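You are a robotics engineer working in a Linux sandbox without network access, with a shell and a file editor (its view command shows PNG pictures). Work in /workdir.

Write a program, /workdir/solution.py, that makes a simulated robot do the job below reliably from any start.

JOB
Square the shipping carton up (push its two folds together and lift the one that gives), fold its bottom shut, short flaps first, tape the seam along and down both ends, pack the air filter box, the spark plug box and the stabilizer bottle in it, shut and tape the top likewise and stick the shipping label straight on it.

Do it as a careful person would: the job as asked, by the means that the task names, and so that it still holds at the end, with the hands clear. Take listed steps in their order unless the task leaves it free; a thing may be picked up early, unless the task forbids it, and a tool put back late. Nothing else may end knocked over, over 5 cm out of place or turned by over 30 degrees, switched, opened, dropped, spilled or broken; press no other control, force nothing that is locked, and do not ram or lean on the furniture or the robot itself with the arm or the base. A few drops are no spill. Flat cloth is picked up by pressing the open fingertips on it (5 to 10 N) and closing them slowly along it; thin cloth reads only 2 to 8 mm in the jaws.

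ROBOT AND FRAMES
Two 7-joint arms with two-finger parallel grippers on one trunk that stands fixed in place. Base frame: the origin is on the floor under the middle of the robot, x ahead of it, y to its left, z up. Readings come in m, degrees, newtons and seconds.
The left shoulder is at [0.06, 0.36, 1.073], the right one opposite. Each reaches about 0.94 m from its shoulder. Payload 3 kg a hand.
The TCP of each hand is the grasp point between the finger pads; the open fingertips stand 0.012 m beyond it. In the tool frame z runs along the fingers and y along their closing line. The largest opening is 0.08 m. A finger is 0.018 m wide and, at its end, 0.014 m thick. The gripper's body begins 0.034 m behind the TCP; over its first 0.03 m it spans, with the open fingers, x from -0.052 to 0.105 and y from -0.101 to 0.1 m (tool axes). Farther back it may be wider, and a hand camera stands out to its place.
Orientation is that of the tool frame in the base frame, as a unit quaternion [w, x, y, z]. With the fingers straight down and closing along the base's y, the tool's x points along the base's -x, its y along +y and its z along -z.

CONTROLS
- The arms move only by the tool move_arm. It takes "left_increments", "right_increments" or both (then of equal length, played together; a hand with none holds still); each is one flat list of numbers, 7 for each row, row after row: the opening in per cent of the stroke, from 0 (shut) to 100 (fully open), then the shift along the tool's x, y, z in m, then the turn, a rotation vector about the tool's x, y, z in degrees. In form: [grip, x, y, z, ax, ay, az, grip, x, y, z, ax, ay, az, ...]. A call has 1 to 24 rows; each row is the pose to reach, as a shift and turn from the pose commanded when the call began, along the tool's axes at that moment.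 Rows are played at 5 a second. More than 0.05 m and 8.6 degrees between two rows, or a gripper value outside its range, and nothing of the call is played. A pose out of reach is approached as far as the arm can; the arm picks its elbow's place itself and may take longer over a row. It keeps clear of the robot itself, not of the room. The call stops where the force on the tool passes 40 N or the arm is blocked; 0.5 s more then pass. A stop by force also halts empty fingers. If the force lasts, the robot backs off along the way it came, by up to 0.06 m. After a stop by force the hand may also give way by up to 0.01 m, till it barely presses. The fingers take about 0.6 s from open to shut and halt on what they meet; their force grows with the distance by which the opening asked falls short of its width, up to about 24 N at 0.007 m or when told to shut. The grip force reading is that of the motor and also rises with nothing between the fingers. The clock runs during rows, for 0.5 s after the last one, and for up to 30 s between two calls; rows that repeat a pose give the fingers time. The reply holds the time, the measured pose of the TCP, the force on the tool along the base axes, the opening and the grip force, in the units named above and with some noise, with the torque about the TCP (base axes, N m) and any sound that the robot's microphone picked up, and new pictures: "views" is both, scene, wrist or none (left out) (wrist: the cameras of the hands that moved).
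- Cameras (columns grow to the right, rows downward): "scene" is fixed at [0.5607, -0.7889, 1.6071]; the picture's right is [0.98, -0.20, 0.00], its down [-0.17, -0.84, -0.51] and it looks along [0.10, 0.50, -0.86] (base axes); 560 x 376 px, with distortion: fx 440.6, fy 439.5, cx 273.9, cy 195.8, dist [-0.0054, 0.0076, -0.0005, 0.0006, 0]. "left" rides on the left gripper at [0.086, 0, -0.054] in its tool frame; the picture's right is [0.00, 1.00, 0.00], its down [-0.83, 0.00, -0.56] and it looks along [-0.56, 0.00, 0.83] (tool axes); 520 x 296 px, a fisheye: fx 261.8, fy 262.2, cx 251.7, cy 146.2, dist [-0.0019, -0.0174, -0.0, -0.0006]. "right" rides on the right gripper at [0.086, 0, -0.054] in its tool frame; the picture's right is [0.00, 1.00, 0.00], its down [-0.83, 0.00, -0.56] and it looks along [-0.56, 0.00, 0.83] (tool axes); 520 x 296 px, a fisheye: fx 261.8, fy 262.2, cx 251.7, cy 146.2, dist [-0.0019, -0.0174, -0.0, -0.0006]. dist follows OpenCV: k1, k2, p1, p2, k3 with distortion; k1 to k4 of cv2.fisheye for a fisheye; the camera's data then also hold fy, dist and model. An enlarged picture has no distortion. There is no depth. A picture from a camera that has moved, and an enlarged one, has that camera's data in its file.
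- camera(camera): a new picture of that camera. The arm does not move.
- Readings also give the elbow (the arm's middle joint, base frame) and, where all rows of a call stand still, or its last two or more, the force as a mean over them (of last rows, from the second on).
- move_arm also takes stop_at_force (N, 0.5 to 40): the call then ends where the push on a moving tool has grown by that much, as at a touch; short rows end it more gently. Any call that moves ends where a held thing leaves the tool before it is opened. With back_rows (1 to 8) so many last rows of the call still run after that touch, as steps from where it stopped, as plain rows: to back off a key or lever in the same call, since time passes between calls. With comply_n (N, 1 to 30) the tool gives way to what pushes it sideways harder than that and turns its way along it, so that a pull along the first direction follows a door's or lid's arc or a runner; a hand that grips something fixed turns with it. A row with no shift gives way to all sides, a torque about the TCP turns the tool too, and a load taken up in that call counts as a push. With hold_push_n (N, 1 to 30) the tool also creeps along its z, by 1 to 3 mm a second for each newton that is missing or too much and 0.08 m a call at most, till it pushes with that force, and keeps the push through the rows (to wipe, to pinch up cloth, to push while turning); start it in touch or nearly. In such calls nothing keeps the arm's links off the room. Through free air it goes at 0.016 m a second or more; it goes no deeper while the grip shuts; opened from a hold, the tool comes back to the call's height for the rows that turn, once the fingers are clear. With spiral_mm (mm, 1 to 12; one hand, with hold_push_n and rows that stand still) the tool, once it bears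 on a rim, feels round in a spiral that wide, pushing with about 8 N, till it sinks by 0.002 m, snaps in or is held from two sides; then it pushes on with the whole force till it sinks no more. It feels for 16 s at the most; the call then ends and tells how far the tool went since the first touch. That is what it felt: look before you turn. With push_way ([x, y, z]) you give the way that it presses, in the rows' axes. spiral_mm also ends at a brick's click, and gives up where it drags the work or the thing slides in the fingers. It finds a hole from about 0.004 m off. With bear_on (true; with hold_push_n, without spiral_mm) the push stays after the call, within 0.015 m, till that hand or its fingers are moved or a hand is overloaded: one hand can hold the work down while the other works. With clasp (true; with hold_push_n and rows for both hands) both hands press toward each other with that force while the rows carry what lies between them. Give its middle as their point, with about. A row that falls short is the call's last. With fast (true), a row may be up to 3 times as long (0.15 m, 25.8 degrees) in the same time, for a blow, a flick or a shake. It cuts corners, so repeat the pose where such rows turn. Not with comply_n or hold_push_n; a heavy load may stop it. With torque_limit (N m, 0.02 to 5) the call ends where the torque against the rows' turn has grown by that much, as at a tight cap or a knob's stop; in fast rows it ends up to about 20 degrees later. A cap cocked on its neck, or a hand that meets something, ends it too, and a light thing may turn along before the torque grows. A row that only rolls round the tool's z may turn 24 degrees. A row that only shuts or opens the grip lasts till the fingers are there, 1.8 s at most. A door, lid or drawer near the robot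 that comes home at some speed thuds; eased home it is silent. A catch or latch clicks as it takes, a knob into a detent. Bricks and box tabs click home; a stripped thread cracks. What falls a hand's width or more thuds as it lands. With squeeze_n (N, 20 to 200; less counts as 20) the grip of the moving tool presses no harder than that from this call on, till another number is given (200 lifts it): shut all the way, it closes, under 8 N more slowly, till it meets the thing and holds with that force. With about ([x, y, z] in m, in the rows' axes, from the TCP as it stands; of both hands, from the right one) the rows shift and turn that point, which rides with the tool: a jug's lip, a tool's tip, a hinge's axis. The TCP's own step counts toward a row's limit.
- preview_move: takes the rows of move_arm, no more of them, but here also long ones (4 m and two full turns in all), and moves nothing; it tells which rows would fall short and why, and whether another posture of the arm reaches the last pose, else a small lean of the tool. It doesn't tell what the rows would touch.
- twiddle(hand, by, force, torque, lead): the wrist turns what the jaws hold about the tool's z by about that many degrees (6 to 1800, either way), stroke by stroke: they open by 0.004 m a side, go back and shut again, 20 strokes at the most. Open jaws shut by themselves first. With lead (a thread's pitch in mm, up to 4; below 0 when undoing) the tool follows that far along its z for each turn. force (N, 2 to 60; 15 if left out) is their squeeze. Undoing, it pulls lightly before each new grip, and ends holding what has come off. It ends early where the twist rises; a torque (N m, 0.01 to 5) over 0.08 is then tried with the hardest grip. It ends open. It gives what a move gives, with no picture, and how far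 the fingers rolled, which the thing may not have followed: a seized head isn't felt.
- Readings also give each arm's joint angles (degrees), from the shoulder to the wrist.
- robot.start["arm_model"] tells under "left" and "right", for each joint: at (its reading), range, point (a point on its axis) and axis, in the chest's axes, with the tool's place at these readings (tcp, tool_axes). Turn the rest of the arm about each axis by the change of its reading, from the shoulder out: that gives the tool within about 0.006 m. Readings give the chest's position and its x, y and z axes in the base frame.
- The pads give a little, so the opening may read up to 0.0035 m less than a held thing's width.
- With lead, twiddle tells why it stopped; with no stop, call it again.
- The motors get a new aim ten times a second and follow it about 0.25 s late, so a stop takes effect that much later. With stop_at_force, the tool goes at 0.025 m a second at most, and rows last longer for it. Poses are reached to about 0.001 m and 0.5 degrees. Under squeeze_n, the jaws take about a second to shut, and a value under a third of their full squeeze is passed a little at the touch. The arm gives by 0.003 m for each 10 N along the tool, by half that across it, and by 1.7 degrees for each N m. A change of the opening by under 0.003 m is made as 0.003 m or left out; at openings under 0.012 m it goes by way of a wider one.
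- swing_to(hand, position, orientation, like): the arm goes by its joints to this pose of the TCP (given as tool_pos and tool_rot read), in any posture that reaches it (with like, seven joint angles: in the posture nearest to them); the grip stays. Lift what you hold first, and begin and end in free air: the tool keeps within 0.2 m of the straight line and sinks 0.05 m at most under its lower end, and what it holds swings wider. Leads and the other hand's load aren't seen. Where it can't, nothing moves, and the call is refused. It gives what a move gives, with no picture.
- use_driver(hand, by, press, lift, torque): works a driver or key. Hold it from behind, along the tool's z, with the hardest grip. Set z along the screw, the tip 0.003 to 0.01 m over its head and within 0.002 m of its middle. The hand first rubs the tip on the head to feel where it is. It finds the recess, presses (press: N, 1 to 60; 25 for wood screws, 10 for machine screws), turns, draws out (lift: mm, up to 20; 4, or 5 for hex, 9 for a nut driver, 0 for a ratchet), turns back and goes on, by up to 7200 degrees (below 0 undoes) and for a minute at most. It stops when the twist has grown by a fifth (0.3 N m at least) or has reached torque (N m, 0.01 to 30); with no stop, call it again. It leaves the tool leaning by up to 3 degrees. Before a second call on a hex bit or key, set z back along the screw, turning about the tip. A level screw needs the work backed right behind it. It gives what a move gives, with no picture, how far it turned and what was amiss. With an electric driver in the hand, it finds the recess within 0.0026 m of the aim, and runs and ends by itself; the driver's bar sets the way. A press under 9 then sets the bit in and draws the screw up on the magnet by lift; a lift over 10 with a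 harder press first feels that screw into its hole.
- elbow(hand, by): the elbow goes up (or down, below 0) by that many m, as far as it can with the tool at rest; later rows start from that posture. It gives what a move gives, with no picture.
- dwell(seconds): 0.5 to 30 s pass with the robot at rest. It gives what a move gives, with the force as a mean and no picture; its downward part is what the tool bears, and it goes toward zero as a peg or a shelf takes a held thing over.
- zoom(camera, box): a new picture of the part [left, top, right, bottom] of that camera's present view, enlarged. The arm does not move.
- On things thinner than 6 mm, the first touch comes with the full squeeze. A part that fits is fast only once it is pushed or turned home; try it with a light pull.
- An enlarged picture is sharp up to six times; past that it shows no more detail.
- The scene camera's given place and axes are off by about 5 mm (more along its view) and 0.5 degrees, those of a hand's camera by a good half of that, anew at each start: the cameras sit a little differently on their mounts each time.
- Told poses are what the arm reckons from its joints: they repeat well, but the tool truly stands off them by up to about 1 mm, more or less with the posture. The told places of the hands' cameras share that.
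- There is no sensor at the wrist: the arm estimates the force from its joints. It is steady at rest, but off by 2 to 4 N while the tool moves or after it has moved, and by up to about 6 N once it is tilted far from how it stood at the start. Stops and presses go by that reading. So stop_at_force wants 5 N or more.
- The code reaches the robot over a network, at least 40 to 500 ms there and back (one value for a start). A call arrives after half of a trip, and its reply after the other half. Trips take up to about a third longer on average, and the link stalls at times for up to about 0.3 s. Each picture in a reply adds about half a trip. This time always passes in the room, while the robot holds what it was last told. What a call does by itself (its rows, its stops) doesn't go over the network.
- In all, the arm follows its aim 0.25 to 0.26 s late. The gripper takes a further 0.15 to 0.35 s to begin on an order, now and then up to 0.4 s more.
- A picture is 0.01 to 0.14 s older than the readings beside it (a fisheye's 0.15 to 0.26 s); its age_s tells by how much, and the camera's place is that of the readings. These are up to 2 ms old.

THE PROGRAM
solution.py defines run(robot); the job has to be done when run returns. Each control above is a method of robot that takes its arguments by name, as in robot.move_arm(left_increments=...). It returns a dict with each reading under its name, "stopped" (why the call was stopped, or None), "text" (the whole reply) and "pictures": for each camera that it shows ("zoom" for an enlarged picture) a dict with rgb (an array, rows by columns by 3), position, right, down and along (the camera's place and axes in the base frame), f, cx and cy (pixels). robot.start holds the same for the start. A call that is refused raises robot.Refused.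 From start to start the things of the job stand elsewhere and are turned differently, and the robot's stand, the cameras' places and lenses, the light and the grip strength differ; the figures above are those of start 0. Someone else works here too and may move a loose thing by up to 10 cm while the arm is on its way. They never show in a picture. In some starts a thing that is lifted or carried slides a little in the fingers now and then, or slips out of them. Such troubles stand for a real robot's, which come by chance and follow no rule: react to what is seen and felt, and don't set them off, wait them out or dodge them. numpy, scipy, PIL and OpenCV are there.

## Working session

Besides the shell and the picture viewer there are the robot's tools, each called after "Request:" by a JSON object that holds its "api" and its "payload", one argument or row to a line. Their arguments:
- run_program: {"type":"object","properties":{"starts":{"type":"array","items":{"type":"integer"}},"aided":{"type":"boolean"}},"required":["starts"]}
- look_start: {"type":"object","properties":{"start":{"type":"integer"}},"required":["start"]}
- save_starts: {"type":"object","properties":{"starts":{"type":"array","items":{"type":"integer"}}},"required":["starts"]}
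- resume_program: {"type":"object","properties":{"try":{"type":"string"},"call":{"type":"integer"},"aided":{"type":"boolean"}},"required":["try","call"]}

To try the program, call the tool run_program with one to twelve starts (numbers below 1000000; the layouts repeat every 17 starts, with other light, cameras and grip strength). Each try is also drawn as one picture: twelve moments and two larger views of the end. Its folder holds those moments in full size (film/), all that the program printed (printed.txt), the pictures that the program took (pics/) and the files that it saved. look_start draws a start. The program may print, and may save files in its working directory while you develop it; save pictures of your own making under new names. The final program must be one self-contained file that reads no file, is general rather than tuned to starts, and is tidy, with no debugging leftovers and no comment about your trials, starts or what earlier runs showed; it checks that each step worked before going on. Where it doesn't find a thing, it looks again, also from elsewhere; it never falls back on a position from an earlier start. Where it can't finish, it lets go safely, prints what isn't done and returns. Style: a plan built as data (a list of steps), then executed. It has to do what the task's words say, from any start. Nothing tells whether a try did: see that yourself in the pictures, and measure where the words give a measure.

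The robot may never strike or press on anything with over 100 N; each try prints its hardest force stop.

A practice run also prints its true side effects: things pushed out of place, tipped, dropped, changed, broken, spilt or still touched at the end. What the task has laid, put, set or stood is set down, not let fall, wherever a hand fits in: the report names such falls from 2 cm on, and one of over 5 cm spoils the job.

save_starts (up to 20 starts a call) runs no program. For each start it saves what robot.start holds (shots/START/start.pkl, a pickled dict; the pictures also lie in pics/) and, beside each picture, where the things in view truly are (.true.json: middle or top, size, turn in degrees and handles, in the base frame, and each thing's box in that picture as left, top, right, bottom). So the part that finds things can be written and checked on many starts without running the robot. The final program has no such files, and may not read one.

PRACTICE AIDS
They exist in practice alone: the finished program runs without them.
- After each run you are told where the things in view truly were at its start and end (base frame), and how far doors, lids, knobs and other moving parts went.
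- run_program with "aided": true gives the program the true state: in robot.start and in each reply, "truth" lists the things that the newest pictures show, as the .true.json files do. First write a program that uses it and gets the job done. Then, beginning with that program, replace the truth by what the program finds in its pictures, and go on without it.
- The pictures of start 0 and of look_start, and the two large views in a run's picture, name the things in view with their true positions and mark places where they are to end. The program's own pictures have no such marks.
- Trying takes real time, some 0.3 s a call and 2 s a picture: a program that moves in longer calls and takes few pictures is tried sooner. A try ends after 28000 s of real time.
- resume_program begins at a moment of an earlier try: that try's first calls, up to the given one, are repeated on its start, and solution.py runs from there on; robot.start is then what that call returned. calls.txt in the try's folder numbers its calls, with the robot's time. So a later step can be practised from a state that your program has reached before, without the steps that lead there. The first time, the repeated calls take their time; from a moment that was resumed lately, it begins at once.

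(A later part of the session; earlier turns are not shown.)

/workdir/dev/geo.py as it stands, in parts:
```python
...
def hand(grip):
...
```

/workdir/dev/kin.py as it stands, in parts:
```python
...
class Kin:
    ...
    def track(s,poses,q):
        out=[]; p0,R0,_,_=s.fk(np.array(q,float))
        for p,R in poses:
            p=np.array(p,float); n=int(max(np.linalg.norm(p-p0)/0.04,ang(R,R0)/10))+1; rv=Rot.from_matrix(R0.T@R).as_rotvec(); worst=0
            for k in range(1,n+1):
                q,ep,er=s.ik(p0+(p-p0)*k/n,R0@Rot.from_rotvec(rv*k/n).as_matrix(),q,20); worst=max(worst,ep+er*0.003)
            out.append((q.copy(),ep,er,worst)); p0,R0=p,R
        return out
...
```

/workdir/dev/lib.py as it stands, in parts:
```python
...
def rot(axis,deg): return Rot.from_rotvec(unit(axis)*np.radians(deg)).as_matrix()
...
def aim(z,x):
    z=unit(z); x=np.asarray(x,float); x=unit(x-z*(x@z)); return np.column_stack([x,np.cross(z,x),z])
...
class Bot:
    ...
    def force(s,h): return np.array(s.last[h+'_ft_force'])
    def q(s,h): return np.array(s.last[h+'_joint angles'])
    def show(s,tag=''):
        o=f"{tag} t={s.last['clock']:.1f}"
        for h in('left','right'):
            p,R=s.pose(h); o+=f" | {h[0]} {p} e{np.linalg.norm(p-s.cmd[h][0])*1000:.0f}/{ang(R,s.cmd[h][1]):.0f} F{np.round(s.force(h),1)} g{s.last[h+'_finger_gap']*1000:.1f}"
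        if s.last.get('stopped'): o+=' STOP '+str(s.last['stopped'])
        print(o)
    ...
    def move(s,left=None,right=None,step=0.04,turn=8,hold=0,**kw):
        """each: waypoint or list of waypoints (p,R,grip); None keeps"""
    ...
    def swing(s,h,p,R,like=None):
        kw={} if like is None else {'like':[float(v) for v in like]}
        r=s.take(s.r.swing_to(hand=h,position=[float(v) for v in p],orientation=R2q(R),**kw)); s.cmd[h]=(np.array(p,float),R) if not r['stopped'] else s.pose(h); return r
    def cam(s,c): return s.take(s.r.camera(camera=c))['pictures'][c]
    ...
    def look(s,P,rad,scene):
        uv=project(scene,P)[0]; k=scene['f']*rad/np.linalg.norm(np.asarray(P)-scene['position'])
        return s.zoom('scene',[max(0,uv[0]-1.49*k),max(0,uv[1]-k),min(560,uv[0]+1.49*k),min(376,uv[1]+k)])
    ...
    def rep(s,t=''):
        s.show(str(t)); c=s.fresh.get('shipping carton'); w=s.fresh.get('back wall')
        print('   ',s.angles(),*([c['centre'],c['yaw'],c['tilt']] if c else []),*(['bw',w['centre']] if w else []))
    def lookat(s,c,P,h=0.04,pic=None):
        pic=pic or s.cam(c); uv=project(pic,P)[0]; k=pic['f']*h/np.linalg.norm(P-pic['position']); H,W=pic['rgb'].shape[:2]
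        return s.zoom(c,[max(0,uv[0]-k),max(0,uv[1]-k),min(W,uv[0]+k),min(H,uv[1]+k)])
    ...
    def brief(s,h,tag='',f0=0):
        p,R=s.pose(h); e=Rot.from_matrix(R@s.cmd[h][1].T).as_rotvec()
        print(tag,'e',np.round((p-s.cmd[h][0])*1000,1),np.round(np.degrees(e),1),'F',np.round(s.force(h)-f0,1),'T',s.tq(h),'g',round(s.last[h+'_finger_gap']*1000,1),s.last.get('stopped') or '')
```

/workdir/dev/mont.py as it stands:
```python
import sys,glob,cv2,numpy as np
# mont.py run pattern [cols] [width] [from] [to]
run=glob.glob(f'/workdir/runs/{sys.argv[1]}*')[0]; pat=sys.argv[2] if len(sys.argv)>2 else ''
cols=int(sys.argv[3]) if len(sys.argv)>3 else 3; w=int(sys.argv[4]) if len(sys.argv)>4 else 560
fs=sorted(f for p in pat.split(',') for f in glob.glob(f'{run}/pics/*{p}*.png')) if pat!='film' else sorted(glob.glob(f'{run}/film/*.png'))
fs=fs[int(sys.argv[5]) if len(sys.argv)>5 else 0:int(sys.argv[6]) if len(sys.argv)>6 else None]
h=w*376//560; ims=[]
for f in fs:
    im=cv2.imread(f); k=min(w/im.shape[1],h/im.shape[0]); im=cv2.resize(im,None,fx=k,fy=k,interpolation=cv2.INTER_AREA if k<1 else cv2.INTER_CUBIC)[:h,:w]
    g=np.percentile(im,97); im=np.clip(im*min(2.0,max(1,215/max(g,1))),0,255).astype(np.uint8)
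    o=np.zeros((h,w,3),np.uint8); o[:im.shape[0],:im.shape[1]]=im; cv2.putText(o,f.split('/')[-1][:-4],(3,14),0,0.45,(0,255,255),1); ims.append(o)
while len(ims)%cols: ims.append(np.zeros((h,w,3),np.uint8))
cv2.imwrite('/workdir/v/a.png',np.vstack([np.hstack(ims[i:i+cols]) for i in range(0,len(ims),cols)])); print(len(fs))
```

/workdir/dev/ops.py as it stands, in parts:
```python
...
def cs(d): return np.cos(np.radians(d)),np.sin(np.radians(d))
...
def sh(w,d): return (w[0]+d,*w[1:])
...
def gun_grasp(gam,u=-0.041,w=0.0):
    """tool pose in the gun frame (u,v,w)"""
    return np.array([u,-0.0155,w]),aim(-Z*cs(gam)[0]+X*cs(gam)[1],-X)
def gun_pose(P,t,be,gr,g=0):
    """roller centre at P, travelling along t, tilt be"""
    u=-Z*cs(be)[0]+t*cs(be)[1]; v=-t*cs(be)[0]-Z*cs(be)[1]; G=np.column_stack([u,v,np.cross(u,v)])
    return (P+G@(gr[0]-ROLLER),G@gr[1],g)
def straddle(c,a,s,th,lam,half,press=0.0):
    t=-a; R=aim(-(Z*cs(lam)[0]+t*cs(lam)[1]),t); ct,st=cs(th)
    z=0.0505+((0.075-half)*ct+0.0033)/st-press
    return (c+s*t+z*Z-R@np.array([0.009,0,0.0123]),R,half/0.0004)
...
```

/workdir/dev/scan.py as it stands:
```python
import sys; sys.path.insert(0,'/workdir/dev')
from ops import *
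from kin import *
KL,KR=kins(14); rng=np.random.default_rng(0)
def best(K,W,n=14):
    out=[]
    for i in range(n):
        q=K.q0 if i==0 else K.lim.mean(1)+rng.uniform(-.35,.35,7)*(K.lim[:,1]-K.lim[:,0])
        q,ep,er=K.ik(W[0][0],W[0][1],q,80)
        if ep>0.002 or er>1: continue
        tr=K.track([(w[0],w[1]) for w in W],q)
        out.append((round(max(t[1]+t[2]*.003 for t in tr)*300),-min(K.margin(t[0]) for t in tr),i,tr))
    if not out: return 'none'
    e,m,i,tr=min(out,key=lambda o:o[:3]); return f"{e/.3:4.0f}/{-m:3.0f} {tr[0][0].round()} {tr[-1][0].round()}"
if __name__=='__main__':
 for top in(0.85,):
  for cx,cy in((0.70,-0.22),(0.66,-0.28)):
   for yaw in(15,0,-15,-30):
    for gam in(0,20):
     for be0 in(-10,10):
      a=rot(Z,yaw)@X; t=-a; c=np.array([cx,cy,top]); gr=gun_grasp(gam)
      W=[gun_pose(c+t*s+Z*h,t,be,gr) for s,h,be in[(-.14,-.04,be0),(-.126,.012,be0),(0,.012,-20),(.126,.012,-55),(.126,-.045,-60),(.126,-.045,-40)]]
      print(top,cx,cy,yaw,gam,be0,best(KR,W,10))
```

```bash
cd /workdir; cat > solution.py <<'E'
import sys,time; sys.path.insert(0,'/workdir/dev')
from ops import *
def run(robot):
    b=Bot(robot); b.grip={'left':100,'right':100}
    a=X; n=Y; t=-a; c=np.array([0.7015,-0.249,0.866]); top=c+0.0538*Z
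    G=rot(Z,1); g0=np.array([0.797,-0.508,0.769]); gr=gun_grasp(0,w=0.004); P,R=g0+G@gr[0],G@gr[1]
    b.move(right=[(b.cmd['right'][0]+[0,-0.08,0.0],None,70),(P+0.15*Z,R,70)]); print(b.q('right'))
    b.move(right=(P,R,70),hold=1); b.move(right=(P,R,0),hold=4); b.show('grip')
    b.move(right=(P+0.03*Z,R,0),step=0.01,hold=1); b.show('lift'); print(b.fresh.get('red tape gun'))
    W=[straddle(c,a,0.07,th,35,h,p) for th,h,p in[(25,.04,0),(40,.04,0),(50,.036,0),(60,.03,0),(75,.022,0),(90,.018,0),(90,.018,0.005)]]
    b.move(right=(P+[-0.05,-0.03,0.36],R,0),hold=1)
    b.swing('left',W[0][0]+0.05*Z,W[0][1],like=[50,48,0,62,-35,52,70]); b.show('swing'); print(b.q('left'))
    b.move(left=W[0],hold=2)
    b.move(left=W[1:4],step=0.006,hold=1,views='wrist'); b.rep('60')
    b.move(left=W[4:],step=0.004,hold=2,views='wrist'); b.rep('90')
    g=lambda s,h,be,d=0: gun_pose(top+s*t+h*Z+d*n,t,be,gr)
    w=g(-0.14,0.05,-12,-0.06)
    b.swing('right',w[0],w[1],like=[-26,70,44,47,49,84,65]); b.show('swing'); print(b.q('right'))
    b.move(right=[g(-0.14,0.05,-10),g(-0.14,-0.045,-10)],step=0.02,hold=2,views='both'); b.rep('ready'); print(b.fresh.get('red tape gun'),b.q('right'))
    f0=b.force('right')
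    for s in(-0.126,-0.123,-0.120,-0.117,-0.114,-0.111):
        b.move(right=g(s,-0.045,-10),step=0.003,hold=2); b.brief('right',f's {s}',f0)
        if (b.force('right')-f0)[0]>5: break
    print('S',s)
    for h in(-0.035,-0.02,-0.008):
        b.move(right=g(s,h,-10),step=0.003,hold=2); b.brief('right',f'h {h}',f0)
    b.look(top-0.11*t,0.08,b.cam('scene')); b.rep()
E
```

```text
(no output)
```

Request:
{"api": "resume_program", "payload": {
  "try": "038_start14",
  "call": 65,
  "aided": true
}}

```text
start 14: the program crashed; ended at 170 s after 10 calls; force stops 0; side effects: pk carton back bottom is still touched; pk carton front bottom is still touched; pk gun is still touched; picture: runs/039_start14/film.png
truly, at the start (base frame, m): shipping carton middle [0.665, -0.193, 0.742], turned -93.0 degrees; air filter box middle [0.626, 0.103, 0.756], turned 55.0 degrees; shipping carton inside top [0.62, -0.191, 0.818], turned -93.0 degrees; spark plug box middle [0.751, 0.049, 0.753], turned 20.0 degrees; stabilizer bottle middle [0.834, 0.151, 0.779], turned 73.0 degrees; shipping label middle [0.865, 0.033, 0.815], turned -108.0 degrees; shipping carton back bottom flap middle [0.568, -0.338, 0.751], turned to 0.0 degrees (shut 90.0, open 0.0); shipping carton front bottom flap middle [0.576, -0.189, 0.742], turned to 0.0 degrees (shut 90.0, open 0.0); shipping carton left bottom flap middle [0.581, -0.154, 0.748], turned to 0.0 degrees (shut 90.0, open 0.0); shipping carton back wall middle [0.657, -0.343, 0.751], turned to 178.0 degrees (shut 90.0, open 0.0); shipping carton right bottom flap middle [0.571, -0.374, 0.744], turned to -0.0 degrees (shut 90.0, open 0.0); shipping carton left wall middle [0.666, -0.158, 0.748], turned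 to 2.0 degrees (shut 90.0, open 0.0); shipping carton right wall middle [0.655, -0.378, 0.744], turned to 2.0 degrees (shut 90.0, open 0.0); shipping carton back top flap middle [0.746, -0.347, 0.751], turned to 0.0 degrees (shut 90.0, open 0.0); shipping carton front top flap middle [0.753, -0.198, 0.742], turned to 0.0 degrees (shut 90.0, open 0.0); shipping carton left top flap middle [0.751, -0.162, 0.748], turned to 0.0 degrees (shut 90.0, open 0.0)
truly, at the end (base frame, m): shipping carton middle [0.701, -0.327, 0.866], turned 0.0 degrees; air filter box middle [0.626, 0.103, 0.756], turned 55.0 degrees; shipping carton inside top [0.701, -0.251, 0.911], turned 0.0 degrees; spark plug box middle [0.751, 0.049, 0.753], turned 20.0 degrees; stabilizer bottle middle [0.834, 0.151, 0.779], turned 73.0 degrees; shipping label middle [0.865, 0.033, 0.815], turned -108.0 degrees; shipping carton left bottom flap middle [0.627, -0.25, 0.914], turned to 89.5 degrees (shut 90.0, open 0.0); red tape gun middle [0.749, -0.536, 1.129], turned 1.0 degrees; shipping carton front bottom flap middle [0.701, -0.289, 0.919], turned to 86.9 degrees (shut 90.0, open 0.0); shipping carton back bottom flap middle [0.701, -0.212, 0.919], turned to 87.2 degrees (shut 90.0, open 0.0); shipping carton left wall middle [0.589, -0.25, 0.866], turned to 89.9 degrees (shut 90.0, open 0.0); shipping carton back wall middle [0.702, -0.174, 0.866], turned to 90.1 degrees (shut 90.0, open 0.0); shipping carton left top flap middle [0.589, -0.25, 0.782], turned to 0.0 degrees (shut 90.0, open 0.0); shipping carton front top flap middle [0.701, -0.326, 0.778], turned to 1.4 degrees (shut 90.0, open 0.0); shipping carton right wall middle [0.813, -0.251, 0.866], turned to 89.9 degrees (shut 90.0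, open 0.0); label feeder middle [0.889, 0.025, 0.777], turned -108.0 degrees
truly, parts that move: shipping carton back bottom flap turns from 90 (shut) to 0 (open) degrees: 0 at the start, 0 to 87.2 on the way, 87.2 at the end; shipping carton front bottom flap turns from 90 (shut) to 0 (open) degrees: 0 at the start, -1.6 to 86.9 on the way, 86.9 at the end; shipping carton left bottom flap turns from 90 (shut) to 0 (open) degrees: 0 at the start, 0 to 89.5 on the way, 89.5 at the end; shipping carton back wall turns from 90 (shut) to 0 (open) degrees: 178 at the start, 90.1 to 178 on the way, 90.1 at the end; shipping carton right bottom flap turns from 90 (shut) to 0 (open) degrees: -0 at the start, -0 to 89.5 on the way, 89.5 at the end; shipping carton left wall turns from 90 (shut) to 0 (open) degrees: 2 at the start, 2 to 89.9 on the way, 89.9 at the end; shipping carton right wall turns from 90 (shut) to 0 (open) degrees: 2 at the start, 2 to 89.9 on the way, 89.9 at the end; shipping carton back top flap turns from 90 (shut) to 0 (open) degrees: 0 at the start, 0 to 0.6 on the way, 0.6 at the end
[-13.1  38.5  -0.2  84.3  -0.2  57.2 -13.8]
grip t=154.1 | l [ 0.7001 -0.1417  1.0265] e0/0 F[-0.4  1.6  1.4] g80.0 | r [ 0.7561 -0.5251  0.7734] e1/0 F[-0.3  0.2  2.7] g22.1
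lift t=155.5 | l [ 0.7002 -0.1418  1.0264] e0/0 F[-0.5  1.5  1.6] g80.0 | r [ 0.7559 -0.5249  0.8025] e1/1 F[ 1.8  0.6 -4.1] g22.1
{'name': 'red tape gun', 'centre': [0.797, -0.507, 0.798], 'size': [0.307, 0.125, 0.058], 'yaw': 1.0, 'tilt': 1, 'foot_top_z': [0.767, 0.828], 'handles': [[0.704, -0.525, 0.799]]}
swing t=161.8 | l [ 0.6322 -0.2492  1.0644] e0/0 F[ 1.6  1.1 -0.2] g80.0 | r [ 0.7074 -0.5541  1.1335] e1/0 F[ 1.   0.8 -4.6] g22.1
[ 51.9  46.1  -1.   59.  -31.7  55.6  65. ]
60 t=166.7 | l [ 0.6319 -0.2495  0.9649] e3/0 F[1.3 2.6 3.5] g61.3 | r [ 0.7074 -0.554   1.1336] e1/0 F[ 1.1  0.8 -4.5] g22.1
    bbf=56 bw=90 fbf=56 ftf=1 lbf=88 ltf=0 lw=90 rbf=88 rw=90 [0.701, -0.327, 0.866] 0.0 90 bw [0.702, -0.173, 0.866]
90 t=169.7 | l [ 0.6315 -0.2503  0.9369] e7/0 F[2.8 0.7 9.1] g35.2 | r [ 0.7073 -0.5539  1.1337] e1/0 F[ 1.3  0.3 -4.7] g22.1
    bbf=87 bw=90 fbf=87 ftf=1 lbf=90 ltf=0 lw=90 rbf=90 rtf=-0 [0.701, -0.327, 0.866] 0.0 90 bw [0.702, -0.174, 0.866]
Traceback (most recent call last):
  File "solution.py", line 18, in run
    b.swing('right',w[0],w[1],like=[-26,70,44,47,49,84,65]); b.show('swing'); print(b.q('right'))
    ~~~~~~~^^^^^^^^^^^^^^^^^^^^^^^^^^^^^^^^^^^^^^^^^^^^^^^^
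  File "/workdir/dev/lib.py", line 116, in swing
    r=s.take(s.r.swing_to(hand=h,position=[float(v) for v in p],orientation=R2q(R),**kw)); s.cmd[h]=(np.array(p,float),R) if not r['stopped'] else s.pose(h); return r
             ~~~~~~~~~~~~^^^^^^^^^^^^^^^^^^^^^^^^^^^^^^^^^^^^^^^^^^^^^^^^^^^^^^^^^^^^^^^
Refused: it found no way there; nothing moved
```

```bash
cd /workdir; tail -2 runs/039_start14/calls.txt; cat > /tmp/t.py <<'E'
import sys; sys.path.insert(0,'/workdir/dev')
from scan import *
c=np.array([0.7015,-0.249,0.866]); a=X; t=-a; n=Y; top=c+0.0538*Z
gr=gun_grasp(0,w=0.004); G=rot(Z,1); g0=np.array([0.797,-0.508,0.769]); P,R=g0+G@gr[0],G@gr[1]
g=lambda s,h,be,d=0: gun_pose(top+s*t+h*Z+d*n,t,be,gr)[:2]
for q,ep,er,wo in KR.track([(P,R),(P+[-0.05,-0.03,0.36],R),g(-0.02,0.05,-30,-0.2),g(-0.14,0.03,-15,-0.1),g(-0.14,0.03,-10),g(-0.14,-0.045,-10)],KR.q0): print(q.round(),round(ep,4),round(er,2),round(wo,4))
print(g(-0.14,0.05,-12,-0.06)[0],g(-0.14,-0.045,-10)[0])
E
python3 /tmp/t.py
cat > solution.py <<'E'
import sys,time; sys.path.insert(0,'/workdir/dev')
from ops import *
def run(robot):
    b=Bot(robot); b.grip={'left':45,'right':0}
    a=X; n=Y; t=-a; c=np.array([0.7015,-0.249,0.866]); top=c+0.0538*Z; gr=gun_grasp(0,w=0.004)
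    b.cmd['left']=straddle(c,a,0.07,90,35,.018,0.005)[:2]
    b.move(left=straddle(c,a,0.07,90,35,.018,0.008),hold=2); b.rep('press'); b.brief('left')
    top=top-0.001*Y
    g=lambda s,h,be,d=0: gun_pose(top+s*t+h*Z+d*n,t,be,gr)
    for w in(g(-0.02,0.05,-30,-0.2),g(-0.14,0.03,-15,-0.1),g(-0.14,0.03,-10)):
        b.move(right=w,hold=1); b.brief('right'); print(b.q('right'))
    b.move(right=g(-0.14,-0.045,-10),step=0.02,hold=2,views='both'); b.brief('right','ready'); print(b.fresh.get('red tape gun'),b.q('right'))
    f0=b.force('right')
    for s in(-0.126,-0.123,-0.120,-0.117,-0.114,-0.111):
        b.move(right=g(s,-0.045,-10),step=0.003,hold=2); b.brief('right',f's {s}',f0)
        if (b.force('right')-f0)[0]>5: break
    print('S',s)
    for h in(-0.035,-0.02,-0.008):
        b.move(right=g(s,h,-10),step=0.003,hold=2); b.brief('right',f'h {h}',f0)
    b.look(top-0.11*t,0.08,b.cam('scene')); b.rep()
E
```

```text
73 166.7 s move_arm
74 169.7 s move_arm
[-12.  53.  -2.  83.   2.  44. -16.] 0.0 0.0 0.0
[-14.  22.  -4.  80.   1.  78. -19.] 0.0 0.0 0.0
[-35.  30.   7.  89.  72. 114.  29.] 0.0 0.0 0.0
[-20.  64.  11.  37.  77. 103.  65.] 0.0 0.01 0.0001
[-13.  60.  12.  43.  78.  94.  68.] 0.0 0.0 0.0
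[-13.  64.  12.  45.  78.  94.  61.] 0.0 0.0 0.0
[ 0.8399 -0.313   1.1576] [ 0.8465 -0.253   1.0625]
```

Request:
{"api": "resume_program", "payload": {
  "try": "039_start14",
  "call": 75,
  "aided": true
}}

```text
refused: call: 1 to 74 in that try
```

Request:
{"api": "resume_program", "payload": {
  "try": "039_start14",
  "call": 74,
  "aided": true
}}

```text
start 14: the program ran to its end; ended at 192 s after 15 calls; force stops 0; side effects: pk carton back bottom is still touched; pk carton front bottom is still touched; pk gun is still touched; picture: runs/040_start14/film.png
truly, at the start (base frame, m): shipping carton middle [0.665, -0.193, 0.742], turned -93.0 degrees; air filter box middle [0.626, 0.103, 0.756], turned 55.0 degrees; shipping carton inside top [0.62, -0.191, 0.818], turned -93.0 degrees; spark plug box middle [0.751, 0.049, 0.753], turned 20.0 degrees; stabilizer bottle middle [0.834, 0.151, 0.779], turned 73.0 degrees; shipping label middle [0.865, 0.033, 0.815], turned -108.0 degrees; shipping carton back bottom flap middle [0.568, -0.338, 0.751], turned to 0.0 degrees (shut 90.0, open 0.0); shipping carton front bottom flap middle [0.576, -0.189, 0.742], turned to 0.0 degrees (shut 90.0, open 0.0); shipping carton left bottom flap middle [0.581, -0.154, 0.748], turned to 0.0 degrees (shut 90.0, open 0.0); shipping carton back wall middle [0.657, -0.343, 0.751], turned to 178.0 degrees (shut 90.0, open 0.0); shipping carton right bottom flap middle [0.571, -0.374, 0.744], turned to -0.0 degrees (shut 90.0, open 0.0); shipping carton left wall middle [0.666, -0.158, 0.748], turned to 2.0 degrees (shut 90.0, open 0.0); shipping carton right wall middle [0.655, -0.378, 0.744], turned to 2.0 degrees (shut 90.0, open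 0.0); shipping carton back top flap middle [0.746, -0.347, 0.751], turned to 0.0 degrees (shut 90.0, open 0.0); shipping carton front top flap middle [0.753, -0.198, 0.742], turned to 0.0 degrees (shut 90.0, open 0.0); shipping carton left top flap middle [0.751, -0.162, 0.748], turned to 0.0 degrees (shut 90.0, open 0.0)
truly, at the end (base frame, m): shipping carton middle [0.701, -0.328, 0.867], turned 0.0 degrees; air filter box middle [0.626, 0.103, 0.756], turned 55.0 degrees; shipping carton inside top [0.701, -0.251, 0.911], turned 0.0 degrees; spark plug box middle [0.751, 0.049, 0.753], turned 20.0 degrees; stabilizer bottle middle [0.834, 0.151, 0.779], turned 73.0 degrees; shipping carton left bottom flap middle [0.627, -0.25, 0.913], turned to 90.0 degrees (shut 90.0, open 0.0); red tape gun middle [0.846, -0.25, 1.06], turned -2.0 degrees; shipping carton left wall middle [0.589, -0.25, 0.866], turned to 89.8 degrees (shut 90.0, open 0.0); shipping carton front bottom flap middle [0.701, -0.289, 0.917], turned to 90.2 degrees (shut 90.0, open 0.0); shipping carton back bottom flap middle [0.701, -0.212, 0.917], turned to 90.3 degrees (shut 90.0, open 0.0); shipping carton back wall middle [0.701, -0.174, 0.867], turned to 90.1 degrees (shut 90.0, open 0.0); shipping carton right bottom flap middle [0.775, -0.251, 0.913], turned to 90.0 degrees (shut 90.0, open 0.0); shipping carton left top flap middle [0.589, -0.25, 0.782], turned to 0.0 degrees (shut 90.0, open 0.0); shipping carton front top flap middle [0.701, -0.327, 0.778], turned to 1.5 degrees (shut 90.0, open 0.0); shipping carton right wall middle [0.813, -0.251, 0.867], turned to 89.8 degrees (shut 90.0, open 0.0); carton leaflet middle [1.103, -0.222, 0.873], turned -93.0 degrees
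truly, parts that move: shipping carton back bottom flap turns from 90 (shut) to 0 (open) degrees: 0 at the start, 0 to 90.3 on the way, 90.3 at the end; shipping carton front bottom flap turns from 90 (shut) to 0 (open) degrees: 0 at the start, 0 to 90.2 on the way, 90.2 at the end; shipping carton left bottom flap turns from 90 (shut) to 0 (open) degrees: 0 at the start, 0 to 90 on the way, 90 at the end; shipping carton back wall turns from 90 (shut) to 0 (open) degrees: 178 at the start, 90.1 to 178 on the way, 90.1 at the end; shipping carton right bottom flap turns from 90 (shut) to 0 (open) degrees: -0 at the start, -0 to 90 on the way, 90 at the end; shipping carton left wall turns from 90 (shut) to 0 (open) degrees: 2 at the start, 2 to 89.9 on the way, 89.8 at the end; shipping carton right wall turns from 90 (shut) to 0 (open) degrees: 2 at the start, 2 to 89.9 on the way, 89.8 at the end; shipping carton back top flap turns from 90 (shut) to 0 (open) degrees: 0 at the start, 0 to 0.6 on the way, 0.6 at the end
press t=170.9 | l [ 0.6316 -0.2504  0.934 ] e7/0 F[1.8 1.  8.3] g35.1 | r [ 0.7074 -0.5538  1.1335] e0/0 F[ 1.3  0.2 -4.6] g22.1
    bbf=90 bw=90 fbf=90 ftf=1 lbf=90 ltf=0 lw=90 [0.701, -0.327, 0.866] 0.0 90 bw [0.702, -0.174, 0.866]
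 e [-0.2 -1.4  7. ] [-0.3 -0.2  0.1] F [1.8 1.  8.3] T [-0.13 -0.17  0.12] g 35.1 
 e [ 0.3 -0.7 -0.9] [-0.2  0.1  0.3] F [ 1.8 -0.4 -2.2] T [0.04 0.45 0.39] g 22.1 
[-37.2  30.8   9.7  88.   71.  112.9  29. ]
 e [ 0.2  0.  -1.3] [-0.2  0.1  0.1] F [ 1.8  0.6 -1.1] T [-0.04  0.19  0.47] g 22.1 
[-21.2  64.7  14.5  35.8  74.3 102.6  65.3]
 e [-0.2  0.4 -2. ] [-0.3 -0.1 -0.1] F [ 3.  -2.5 -0.9] T [-0.24  0.27  0.47] g 22.1 
[-14.5  60.6  16.1  43.   74.6  93.2  67.6]
ready e [-0.3  0.  -2.1] [-0.4  0.2  0. ] F [ 1.6 -0.5 -1.2] T [-0.14  0.3   0.72] g 22.1 
{'name': 'red tape gun', 'centre': [0.87, -0.25, 1.022], 'size': [0.307, 0.125, 0.058], 'yaw': -2.0, 'tilt': 90, 'foot_top_z': [0.86, 1.184], 'handles': [[0.837, -0.249, 1.111]]} [-14.8  64.6  15.9  45.4  73.6  92.6  61.6]
s -0.126 e [ 0.1 -0.7 -1.7] [-0.3  0.2 -0.1] F [ 0.7  0.2 -0.1] T [-0.13  0.3   0.58] g 22.1 
s -0.123 e [ 0.1 -0.2 -1.8] [-0.3  0.1 -0.1] F [0.5 0.5 0.1] T [-0.15  0.23  0.43] g 22.1 
s -0.12 e [ 0.2 -0.2 -1.7] [-0.4 -0.4 -0.2] F [ 2.1 -0.5  0.3] T [-0.31  0.06  0.4 ] g 22.1 
   ** heard: rip
s -0.117 e [ 0.4 -0.3 -1.8] [-0.3 -1.2 -0.2] F [ 3.8 -0.2  0.6] T [-0.31 -0.52  0.32] g 22.1 
s -0.114 e [ 0.6 -0.6 -1.5] [-0.3 -1.5 -0.2] F [ 5.5 -0.3  0.3] T [-0.14 -0.66  0.38] g 22.1 
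S -0.114
   ** heard: rip
h -0.035 e [ 0.5 -0.5 -1.8] [-0.4 -1.4 -0.2] F [ 5.6 -0.5 -1.8] T [-0.17 -0.63  0.56] g 22.1 
   ** heard: rip
h -0.02 e [ 1.  -0.6 -1.9] [-0.4 -1.3 -0.2] F [ 3.6  0.  -0.2] T [-0.13 -0.55  0.15] g 22.1 
h -0.008 e [ 0.4  0.  -2.1] [-0.4 -1.3 -0.2] F [ 4.2  0.5 -1.3] T [ 0.01 -0.4   0.31] g 22.1 
 t=191.9 | l [ 0.6313 -0.2508  0.9336] e7/0 F[0.  2.  9.4] g35.4 | r [ 0.8209 -0.254   1.0974] e2/1 F[ 5.8  0.  -2.5] g22.1
    bbf=90 bw=90 fbf=90 ftf=2 lbf=90 ltf=0 lw=90 rbf=90 rtf=-0 rw=90 [0.701, -0.328, 0.867] 0.0 90 bw [0.701, -0.174, 0.867]
```

```bash
cd /workdir; tail -4 runs/040_start14/calls.txt; cat > solution.py <<'E'
import sys,time; sys.path.insert(0,'/workdir/dev')
from ops import *
def run(robot):
    b=Bot(robot); b.grip={'left':45,'right':0}
    a=X; n=Y; t=-a; c=np.array([0.7015,-0.249,0.866]); top=c+0.0538*Z; gr=gun_grasp(0,w=0.004)
    b.cmd['left']=straddle(c,a,0.07,90,35,.018,0.008)[:2]
    top=top-0.001*Y
    g=lambda s,h,be,d=0: gun_pose(top+s*t+h*Z+d*n,t,be,gr)
    b.cmd['right']=g(-0.114,-0.008,-10)[:2]; f0=np.array([1.6,-0.5,-1.2])
    for s,h in((-0.114,0.002),(-0.108,0.007),(-0.100,0.009),(-0.09,0.009),(-0.08,0.008),(-0.05,0.008),(-0.02,0.008),(0.0,0.008)):
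        b.move(right=g(s,h,-10),step=0.004,hold=2); b.brief('right',f'{s} {h}',f0)
    b.rep(); b.brief('left'); print(b.q('right'))
    for k in(0.003,0.0,-0.005,-0.012,-0.03):
        b.move(left=straddle(c,a,0.07,90,35,.018,k),step=0.004,hold=2,views='wrist'); b.rep(k)
    b.look(top-0.05*t,0.1,b.cam('scene')); b.rep()
E
```

```text
86 190.1 s move_arm
87 191.9 s move_arm
88 191.9 s camera
89 192.0 s zoom
```

Request:
{"api": "resume_program", "payload": {
  "try": "040_start14",
  "call": 87,
  "aided": true
}}

```text
start 14: the program ran to its end; ended at 214 s after 15 calls; force stops 0; side effects: pk gun is still touched; picture: runs/041_start14/film.png
truly, at the start (base frame, m): shipping carton middle [0.665, -0.193, 0.742], turned -93.0 degrees; air filter box middle [0.626, 0.103, 0.756], turned 55.0 degrees; shipping carton inside top [0.62, -0.191, 0.818], turned -93.0 degrees; spark plug box middle [0.751, 0.049, 0.753], turned 20.0 degrees; stabilizer bottle middle [0.834, 0.151, 0.779], turned 73.0 degrees; shipping label middle [0.865, 0.033, 0.815], turned -108.0 degrees; shipping carton back bottom flap middle [0.568, -0.338, 0.751], turned to 0.0 degrees (shut 90.0, open 0.0); shipping carton front bottom flap middle [0.576, -0.189, 0.742], turned to 0.0 degrees (shut 90.0, open 0.0); shipping carton left bottom flap middle [0.581, -0.154, 0.748], turned to 0.0 degrees (shut 90.0, open 0.0); shipping carton back wall middle [0.657, -0.343, 0.751], turned to 178.0 degrees (shut 90.0, open 0.0); shipping carton right bottom flap middle [0.571, -0.374, 0.744], turned to -0.0 degrees (shut 90.0, open 0.0); shipping carton left wall middle [0.666, -0.158, 0.748], turned to 2.0 degrees (shut 90.0, open 0.0); shipping carton right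 wall middle [0.655, -0.378, 0.744], turned to 2.0 degrees (shut 90.0, open 0.0); shipping carton back top flap middle [0.746, -0.347, 0.751], turned to 0.0 degrees (shut 90.0, open 0.0); shipping carton front top flap middle [0.753, -0.198, 0.742], turned to 0.0 degrees (shut 90.0, open 0.0); shipping carton left top flap middle [0.751, -0.162, 0.748], turned to 0.0 degrees (shut 90.0, open 0.0)
truly, at the end (base frame, m): shipping carton middle [0.701, -0.326, 0.866], turned 0.0 degrees; air filter box middle [0.626, 0.103, 0.756], turned 55.0 degrees; shipping carton inside top [0.701, -0.25, 0.911], turned 0.0 degrees; spark plug box middle [0.751, 0.049, 0.753], turned 20.0 degrees; stabilizer bottle middle [0.834, 0.151, 0.779], turned 73.0 degrees; shipping label middle [0.865, 0.033, 0.815], turned -108.0 degrees; shipping carton left bottom flap middle [0.627, -0.249, 0.913], turned to 90.0 degrees (shut 90.0, open 0.0); red tape gun middle [0.73, -0.249, 1.079], turned 0.0 degrees; shipping carton back bottom flap middle [0.701, -0.211, 0.917], turned to 90.3 degrees (shut 90.0, open 0.0); shipping carton front bottom flap middle [0.701, -0.288, 0.917], turned to 90.3 degrees (shut 90.0, open 0.0); shipping carton left wall middle [0.589, -0.249, 0.866], turned to 89.8 degrees (shut 90.0, open 0.0); shipping carton back wall middle [0.702, -0.173, 0.866], turned to 90.2 degrees (shut 90.0, open 0.0); shipping carton left top flap middle [0.589, -0.249, 0.782], turned to 0.0 degrees (shut 90.0, open 0.0); shipping carton right wall middle [0.813, -0.25, 0.866], turned to 89.8 degrees (shut 90.0, open 0.0); shipping carton front top flap middle [0.701, -0.326, 0.778], turned to 0.6 degrees (shut 90.0, open 0.0); label feeder middle [0.889, 0.025, 0.777], turned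 -108.0 degrees
truly, parts that move: shipping carton back bottom flap turns from 90 (shut) to 0 (open) degrees: 0 at the start, 0 to 90.3 on the way, 90.3 at the end; shipping carton front bottom flap turns from 90 (shut) to 0 (open) degrees: 0 at the start, 0 to 90.3 on the way, 90.3 at the end; shipping carton left bottom flap turns from 90 (shut) to 0 (open) degrees: 0 at the start, 0 to 90 on the way, 90 at the end; shipping carton back wall turns from 90 (shut) to 0 (open) degrees: 178 at the start, 90.1 to 178 on the way, 90.2 at the end; shipping carton right bottom flap turns from 90 (shut) to 0 (open) degrees: -0 at the start, -0 to 90 on the way, 90 at the end; shipping carton left wall turns from 90 (shut) to 0 (open) degrees: 2 at the start, 2 to 89.9 on the way, 89.8 at the end; shipping carton right wall turns from 90 (shut) to 0 (open) degrees: 2 at the start, 2 to 89.9 on the way, 89.8 at the end; shipping carton back top flap turns from 90 (shut) to 0 (open) degrees: 0 at the start, 0 to 0 on the way, 0 at the end
1] F [2.9 1.  1.5] T [-0.15 -0.19  0.37] g 22.1 
-0.1 0.009 e [-0.6  0.   0.7] [-0.2 -0.2 -0.1] F [1.4 0.7 5.9] T [0.06 0.16 0.55] g 22.1 
-0.09 0.009 e [-0.3  1.1  0.7] [-0.2 -0.1 -0. ] F [1.5 0.7 7.3] T [-0.11  0.18  0.51] g 22.1 
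   ** heard: rip
-0.08 0.008 e [-0.5  0.   1.4] [-0.2 -0.3 -0. ] F [2.1 0.5 8.4] T [-0.12  0.01  0.51] g 22.1 
   ** heard: rip
-0.05 0.008 e [-0.1  0.4  1.4] [-0.1 -0.3 -0.1] F [1.3 0.6 9.8] T [-0.09 -0.08  0.45] g 22.1 
   ** heard: rip
-0.02 0.008 e [-0.4  0.7  1.4] [-0.1 -0.3  0.1] F [1.6 0.8 9.1] T [-0.14  0.12  0.58] g 22.1 
   ** heard: rip
0.0 0.008 e [-0.5  0.4  1.5] [-0.1 -0.3 -0.1] F [1.1 1.2 9.7] T [ 0.11 -0.13  0.46] g 22.1 
 t=206.6 | l [ 0.6315 -0.2505  0.9335] e7/0 F[1.3 1.6 9. ] g35.5 | r [ 0.706  -0.2536  1.117 ] e2/0 F[2.7 0.7 8.5] g22.1
    bbf=90 bw=90 fbf=90 ftf=1 lbf=90 ltf=0 lw=90 rbf=90 rw=90 [0.701, -0.327, 0.866] 0.0 90 bw [0.702, -0.174, 0.866]
 e [-0.3 -1.5  6.5] [-0.3 -0.   0.1] F [1.3 1.6 9. ] T [-0.22 -0.04 -0.09] g 35.5 
[-22.9  28.4  16.   96.9  78.8  93.   45.6]
0.003 t=208.0 | l [ 0.6316 -0.2496  0.9338] e2/0 F[ 2.2 -0.1  1.8] g35.8 | r [ 0.706  -0.2533  1.117 ] e2/0 F[1.7 1.3 8.6] g22.1
    bbf=90 bw=90 fbf=90 ftf=1 lbf=90 ltf=0 lw=90 rbf=90 [0.701, -0.326, 0.866] 0.0 90 bw [0.702, -0.173, 0.866]
0.0 t=209.2 | l [ 0.6321 -0.249   0.9348] e0/0 F[ 2.   1.2 -1.1] g36.2 | r [ 0.7061 -0.2534  1.117 ] e2/0 F[1.8 1.1 8.7] g22.1
    bbf=90 bw=90 fbf=90 ftf=1 lbf=90 ltf=0 lw=90 rbf=90 [0.701, -0.326, 0.866] 0.0 90 bw [0.702, -0.173, 0.866]
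-0.005 t=210.6 | l [ 0.6319 -0.2487  0.94  ] e0/0 F[ 1.   1.4 -1.1] g36.2 | r [ 0.7061 -0.2534  1.117 ] e2/0 F[1.8 1.1 8.8] g22.1
    bbf=90 bw=90 fbf=90 ftf=1 lbf=90 ltf=0 lw=90 rbf=90 [0.701, -0.326, 0.866] 0.0 90 bw [0.702, -0.173, 0.866]
-0.012 t=212.0 | l [ 0.6319 -0.2486  0.947 ] e0/0 F[ 2.3  1.  -1.3] g36.2 | r [ 0.7061 -0.2534  1.117 ] e2/0 F[1.8 1.1 8.9] g22.1
    bbf=90 bw=90 fbf=90 ftf=1 lbf=90 ltf=0 lw=90 rbf=90 rw=90 [0.701, -0.326, 0.866] 0.0 90 bw [0.702, -0.173, 0.866]
-0.03 t=214.0 | l [ 0.6319 -0.2486  0.9648] e0/0 F[ 1.1  0.7 -2. ] g36.2 | r [ 0.7061 -0.2535  1.117 ] e2/0 F[1.8 1.  8.8] g22.1
    bbf=90 bw=90 fbf=90 ftf=1 lbf=90 ltf=0 lw=90 rbf=90 rw=90 [0.701, -0.326, 0.866] 0.0 90 bw [0.702, -0.173, 0.866]
 t=214.0 | l [ 0.6319 -0.2486  0.9648] e0/0 F[ 1.1  0.7 -2. ] g36.2 | r [ 0.7061 -0.2535  1.117 ] e2/0 F[1.8 1.  8.8] g22.1
    bbf=90 bw=90 fbf=90 ftf=1 lbf=90 ltf=0 lw=90 rbf=90 rw=90 [0.701, -0.326, 0.866] 0.0 90 bw [0.702, -0.173, 0.866]
```

```bash
cd /workdir
tail -4 runs/041_start14/calls.txt; cat >> dev/ops.py <<'E'
def roll_pose(top,t,s,phi,be,N,gr,h=0.0,d=0.0):
    """roller pressing with N on the lane; phi=-90 start wall, 0 top, 90 end wall"""
    m=Z*cs(phi)[0]+t*cs(phi)[1]; u=-Z*cs(be+11.5)[0]+t*cs(be+11.5)[1]; v=np.cross(np.cross(t,Z),u)
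    P=top+s*t+h*Z+0.010*m+d*np.cross(t,Z)-N*(0.00036*(m@u)*u+0.0018*(m@v)*v)+0.002*Z
    return gun_pose(P,t,be,gr)
def side_hold(top,a,s,press,lam=45,off=0.055,g=100):
    n=np.cross(Z,a); R=aim(-(Z*cs(lam)[0]+n*cs(lam)[1]),n)
    return (top-s*a+off*n-press*Z-R@np.array([0.009,0,0.0123]),R,g)
E
cat > solution.py <<'E'
import sys,time; sys.path.insert(0,'/workdir/dev')
from ops import *
def run(robot):
    b=Bot(robot); b.grip={'left':45,'right':0}
    a=X; n=Y; t=-a; c=np.array([0.7015,-0.2495,0.8665]); top=c+0.0522*Z; gr=gun_grasp(0,w=0.004)
    b.cmd['right']=gun_pose(np.array([0.7015,-0.25,0.9278]),t,-10,gr)[:2]; f0=np.array([1.6,-0.5,-1.2])
    print(b.last['right_grasp_force'],b.last['left_grasp_force'])
    p,R=b.cmd['left']
    b.move(left=[(p+0.08*Y+0.02*Z,R,100),sh(side_hold(top,a,0.02,-0.05),0.08*Y),side_hold(top,a,0.02,-0.01)],hold=1); b.brief('left'); print(b.q('left'))
    b.move(left=side_hold(top,a,0.02,0.008),step=0.004,hold=2,views='both'); b.brief('left'); b.rep()
    r=lambda s,phi,be,N,h=0: roll_pose(top,t,s,phi,be,N,gr,h)
    for w,tag in((r(0.06,0,-10,8),'60'),(r(0.100,0,-15,7),'100'),(r(0.107,10,-20,6),'10'),(r(0.107,30,-30,6),'30'),(r(0.1133,35,-33,6,-0.004),'35'),(r(0.1133,60,-48,6,-0.004),'60'),(r(0.1133,90,-62,6,-0.004),'90'),(r(0.1133,90,-62,6,-0.025),'h25'),(r(0.1133,90,-62,6,-0.05),'h50')):
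        b.move(right=w,step=0.006,turn=3,hold=2); b.brief('right',tag,f0)
    b.rep(); b.brief('left'); print(b.q('right')); b.lookat('left',top+0.1133*t-0.03*Z,0.08)
    for be in(-52,-46,-42,-38,-34,-30):
        b.move(right=r(0.1133,90,be,4,-0.05),step=0.006,turn=2,hold=2); b.brief('right',f'be {be}',f0)
    sc=b.cam('scene'); b.look(top+0.1*t,0.1,sc); b.rep()
E
```

```text
99 212.0 s move_arm
100 214.0 s move_arm
101 214.1 s camera
102 214.2 s zoom
```

Request:
{"api": "resume_program", "payload": {
  "try": "041_start14",
  "call": 100,
  "aided": true
}}

```text
start 14: the program ran to its end; ended at 252 s after 21 calls; force stops 0; side effects: pk carton back bottom is still touched; pk gun is still touched; picture: runs/042_start14/film.png
truly, at the start (base frame, m): shipping carton middle [0.665, -0.193, 0.742], turned -93.0 degrees; air filter box middle [0.626, 0.103, 0.756], turned 55.0 degrees; shipping carton inside top [0.62, -0.191, 0.818], turned -93.0 degrees; spark plug box middle [0.751, 0.049, 0.753], turned 20.0 degrees; stabilizer bottle middle [0.834, 0.151, 0.779], turned 73.0 degrees; shipping label middle [0.865, 0.033, 0.815], turned -108.0 degrees; shipping carton back bottom flap middle [0.568, -0.338, 0.751], turned to 0.0 degrees (shut 90.0, open 0.0); shipping carton front bottom flap middle [0.576, -0.189, 0.742], turned to 0.0 degrees (shut 90.0, open 0.0); shipping carton left bottom flap middle [0.581, -0.154, 0.748], turned to 0.0 degrees (shut 90.0, open 0.0); shipping carton back wall middle [0.657, -0.343, 0.751], turned to 178.0 degrees (shut 90.0, open 0.0); shipping carton right bottom flap middle [0.571, -0.374, 0.744], turned to -0.0 degrees (shut 90.0, open 0.0); shipping carton left wall middle [0.666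, -0.158, 0.748], turned to 2.0 degrees (shut 90.0, open 0.0); shipping carton right wall middle [0.655, -0.378, 0.744], turned to 2.0 degrees (shut 90.0, open 0.0); shipping carton back top flap middle [0.746, -0.347, 0.751], turned to 0.0 degrees (shut 90.0, open 0.0); shipping carton front top flap middle [0.753, -0.198, 0.742], turned to 0.0 degrees (shut 90.0, open 0.0); shipping carton left top flap middle [0.751, -0.162, 0.748], turned to 0.0 degrees (shut 90.0, open 0.0)
truly, at the end (base frame, m): shipping carton middle [0.747, -0.321, 0.866], turned 4.0 degrees; air filter box middle [0.626, 0.103, 0.756], turned 55.0 degrees; shipping carton back bottom flap middle [0.74, -0.206, 0.917], turned to 90.3 degrees (shut 90.0, open 0.0); red tape gun middle [0.558, -0.25, 1.019], turned -1.0 degrees; shipping carton back wall middle [0.738, -0.167, 0.866], turned to 90.2 degrees (shut 90.0, open 0.0); shipping carton front bottom flap middle [0.745, -0.283, 0.917], turned to 90.3 degrees (shut 90.0, open 0.0); shipping carton back top flap middle [0.738, -0.168, 0.778], turned to 0.8 degrees (shut 90.0, open 0.0); shipping carton left top flap middle [0.631, -0.251, 0.782], turned to 0.0 degrees (shut 90.0, open 0.0); shipping carton right wall middle [0.854, -0.237, 0.866], turned to 89.8 degrees (shut 90.0, open 0.0); shipping carton front top flap middle [0.747, -0.321, 0.778], turned to 0.0 degrees (shut 90.0, open 0.0); label feeder middle [0.889, 0.025, 0.777], turned -108.0 degrees; carton leaflet middle [1.103, -0.222, 0.873], turned -93.0 degrees
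truly, parts that move: shipping carton back bottom flap turns from 90 (shut) to 0 (open) degrees: 0 at the start, 0 to 90.3 on the way, 90.3 at the end; shipping carton front bottom flap turns from 90 (shut) to 0 (open) degrees: 0 at the start, 0 to 90.3 on the way, 90.3 at the end; shipping carton left bottom flap turns from 90 (shut) to 0 (open) degrees: 0 at the start, 0 to 90 on the way, 90 at the end; shipping carton back wall turns from 90 (shut) to 0 (open) degrees: 178 at the start, 90.1 to 178 on the way, 90.2 at the end; shipping carton right bottom flap turns from 90 (shut) to 0 (open) degrees: -0 at the start, -0 to 90 on the way, 90 at the end; shipping carton left wall turns from 90 (shut) to 0 (open) degrees: 2 at the start, 2 to 89.9 on the way, 89.8 at the end; shipping carton right wall turns from 90 (shut) to 0 (open) degrees: 2 at the start, 2 to 89.8 on the way, 89.8 at the end; shipping carton back top flap turns from 90 (shut) to 0 (open) degrees: 0 at the start, 0 to 0.8 on the way, 0.8 at the end
32.1 0.0
 e [ 0.5 -0.4  0.3] [-0.  -0.  -0.3] F [0.8 2.3 1.3] T [-0.17  0.29  0.2 ] g 79.6 
[ -1.1  72.5  63.7  71.5 -29.1  36.  -50.2]
 e [ 1.4 -0.2  7.6] [-0.4 -0.  -0.3] F [ 2.   2.2 14.1] T [-0.11  0.45 -0.05] g 79.6 
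 t=220.4 | l [ 0.6829 -0.1924  0.9334] e8/0 F[ 2.   2.2 14.1] g79.6 | r [ 0.7059 -0.2536  1.1168] e1/0 F[1.6 0.  8.7] g22.1
    bbf=90 btf=1 bw=90 fbf=90 ftf=1 lbf=90 ltf=0 lw=90 rbf=90 [0.701, -0.327, 0.866] 0.0 90 bw [0.702, -0.173, 0.866]
   ** heard: rip, rip
60 e [0.  0.6 1.4] [-0.1 -0.3  0.1] F [ 1.6  0.5 10.6] T [-0.06 -0.01  0.59] g 22.1 
   ** heard: rip, rip
100 e [-0.3 -0.1  0.6] [-0.2 -0.1  0.1] F [1.7 0.6 8.6] T [-0.03 -0.13  0.63] g 22.1 
10 e [-0.8 -0.5 -0.3] [-0.1 -0.3  0.1] F [1.2 0.2 7.8] T [-0.1   0.06  0.52] g 22.1 
30 e [-0.3 -0.5 -0.6] [-0.2 -0.2  0. ] F [1.9 0.8 7.2] T [-0.05 -0.16  0.73] g 21.9 
35 e [-1.9 -0.7 -0.9] [-0.3  0.8  0.2] F [-5.7  0.5  9.2] T [-0.25  0.61  0.26] g 22.1 
60 e [-1.5 -0.7 -1. ] [-0.2  0.5  0.3] F [-4.5  0.5  7.8] T [-0.13  0.49  0.32] g 21.9 
90 e [-1.  -0.9 -0.8] [-0.3 -0.3  0.3] F [-2.6  1.7  5.2] T [-0.16  0.13  0.55] g 21.9 
h25 e [-2.3 -0.7  2. ] [-0.1 -2.2  0.4] F [-9.2 -1.1 15.8] T [-0.42 -0.89  0.55] g 23.2 
h50 e [-3.4 -0.6  1.5] [ 0.1 -2.5  0.5] F [-10.8  -0.5  15.1] T [-0.06 -1.19  0.6 ] g 26.6 
 t=241.0 | l [ 0.6825 -0.1924  0.9334] e8/0 F[ 1.4  2.4 13.6] g79.6 | r [ 0.4356 -0.2541  0.9959] e4/3 F[-9.2 -1.  13.9] g26.6
    bbf=90 btf=1 bw=90 fbf=90 ftf=0 lbf=90 ltf=0 lw=90 rbf=90 [0.724, -0.324, 0.866] 2.0 90 bw [0.719, -0.17, 0.866]
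 e [ 1.  -0.2  7.6] [-0.4 -0.  -0.3] F [ 1.4  2.4 13.6] T [-0.17  0.38  0.05] g 79.6 
[-28.3   5.   11.7 148.5  74.2  96.8 -38.6]
be -52 e [-3.3 -1.2  2.4] [ 0.  -2.4  0.3] F [-10.5  -0.5  16.2] T [-0.02 -1.25  0.57] g 27.4 
be -46 e [-0.1 -0.7 -2.1] [-0.2  0.2  0.1] F [0.1 0.2 0.4] T [-0.2   0.28  0.5 ] g 24.0 
be -42 e [ 0.1 -1.  -1.9] [-0.4 -0.1  0.2] F [-0.3  0.6  0.1] T [-0.29  0.47  0.35] g 23.8 
be -38 e [-0.5 -0.9 -2. ] [-0.5  0.1  0.2] F [ 0.3  0.  -0.3] T [-0.12  0.39  0.49] g 23.8 
be -34 e [-0.4 -1.1 -1.8] [-0.1  0.2 -0.1] F [0.1 0.6 1.2] T [-0.27  0.38  0.49] g 23.2 
be -30 e [ 0.  -0.4 -1.7] [-0.4 -0.1  0.2] F [0.1 0.2 0.2] T [-0.27  0.41  0.41] g 23.1 
 t=251.4 | l [ 0.683  -0.1925  0.9334] e8/0 F[ 1.9  3.1 14.3] g79.6 | r [ 0.5253 -0.2539  1.0488] e2/0 F[ 1.7 -0.3 -1. ] g23.1
    bbf=90 btf=1 bw=90 fbf=90 ftf=0 lbf=90 ltf=0 rbf=90 rw=90 [0.747, -0.321, 0.866] 4.0 90 bw [0.738, -0.167, 0.866]
```

```bash
cd /workdir; ls runs/042_start14/pics/*.png runs/041_start14/pics/*.png; cat runs/042_start14/calls.txt | tail -22 | tr '\n' ';'; python3 dev/mont.py 042 zoom,left,right 3 600; cp v/a.png v/b.png; python3 dev/mont.py 041 zoom,left 3 600 4
```

```text
runs/041_start14/pics/135_left.png
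runs/041_start14/pics/137_left.png
runs/041_start14/pics/138_left.png
runs/041_start14/pics/139_left.png
runs/041_start14/pics/140_left.png
runs/041_start14/pics/141_scene.png
runs/041_start14/pics/142_zoom.png
runs/042_start14/pics/141_left.png
runs/042_start14/pics/144_left.png
runs/042_start14/pics/144_scene.png
runs/042_start14/pics/155_left.png
runs/042_start14/pics/156_zoom.png
runs/042_start14/pics/164_scene.png
runs/042_start14/pics/165_zoom.png
100 214.0 s move_arm;101 218.5 s move_arm;102 220.4 s move_arm;103 223.5 s move_arm;104 226.4 s move_arm;105 228.2 s move_arm;106 230.3 s move_arm;107 231.9 s move_arm;108 234.7 s move_arm;109 237.2 s move_arm;110 239.1 s move_arm;111 241.0 s move_arm;112 241.1 s camera;113 241.2 s zoom;114 243.4 s move_arm;115 245.2 s move_arm;116 246.7 s move_arm;117 248.3 s move_arm;118 249.8 s move_arm;119 251.4 s move_arm;120 251.5 s camera;121 251.6 s zoom;5
2
```

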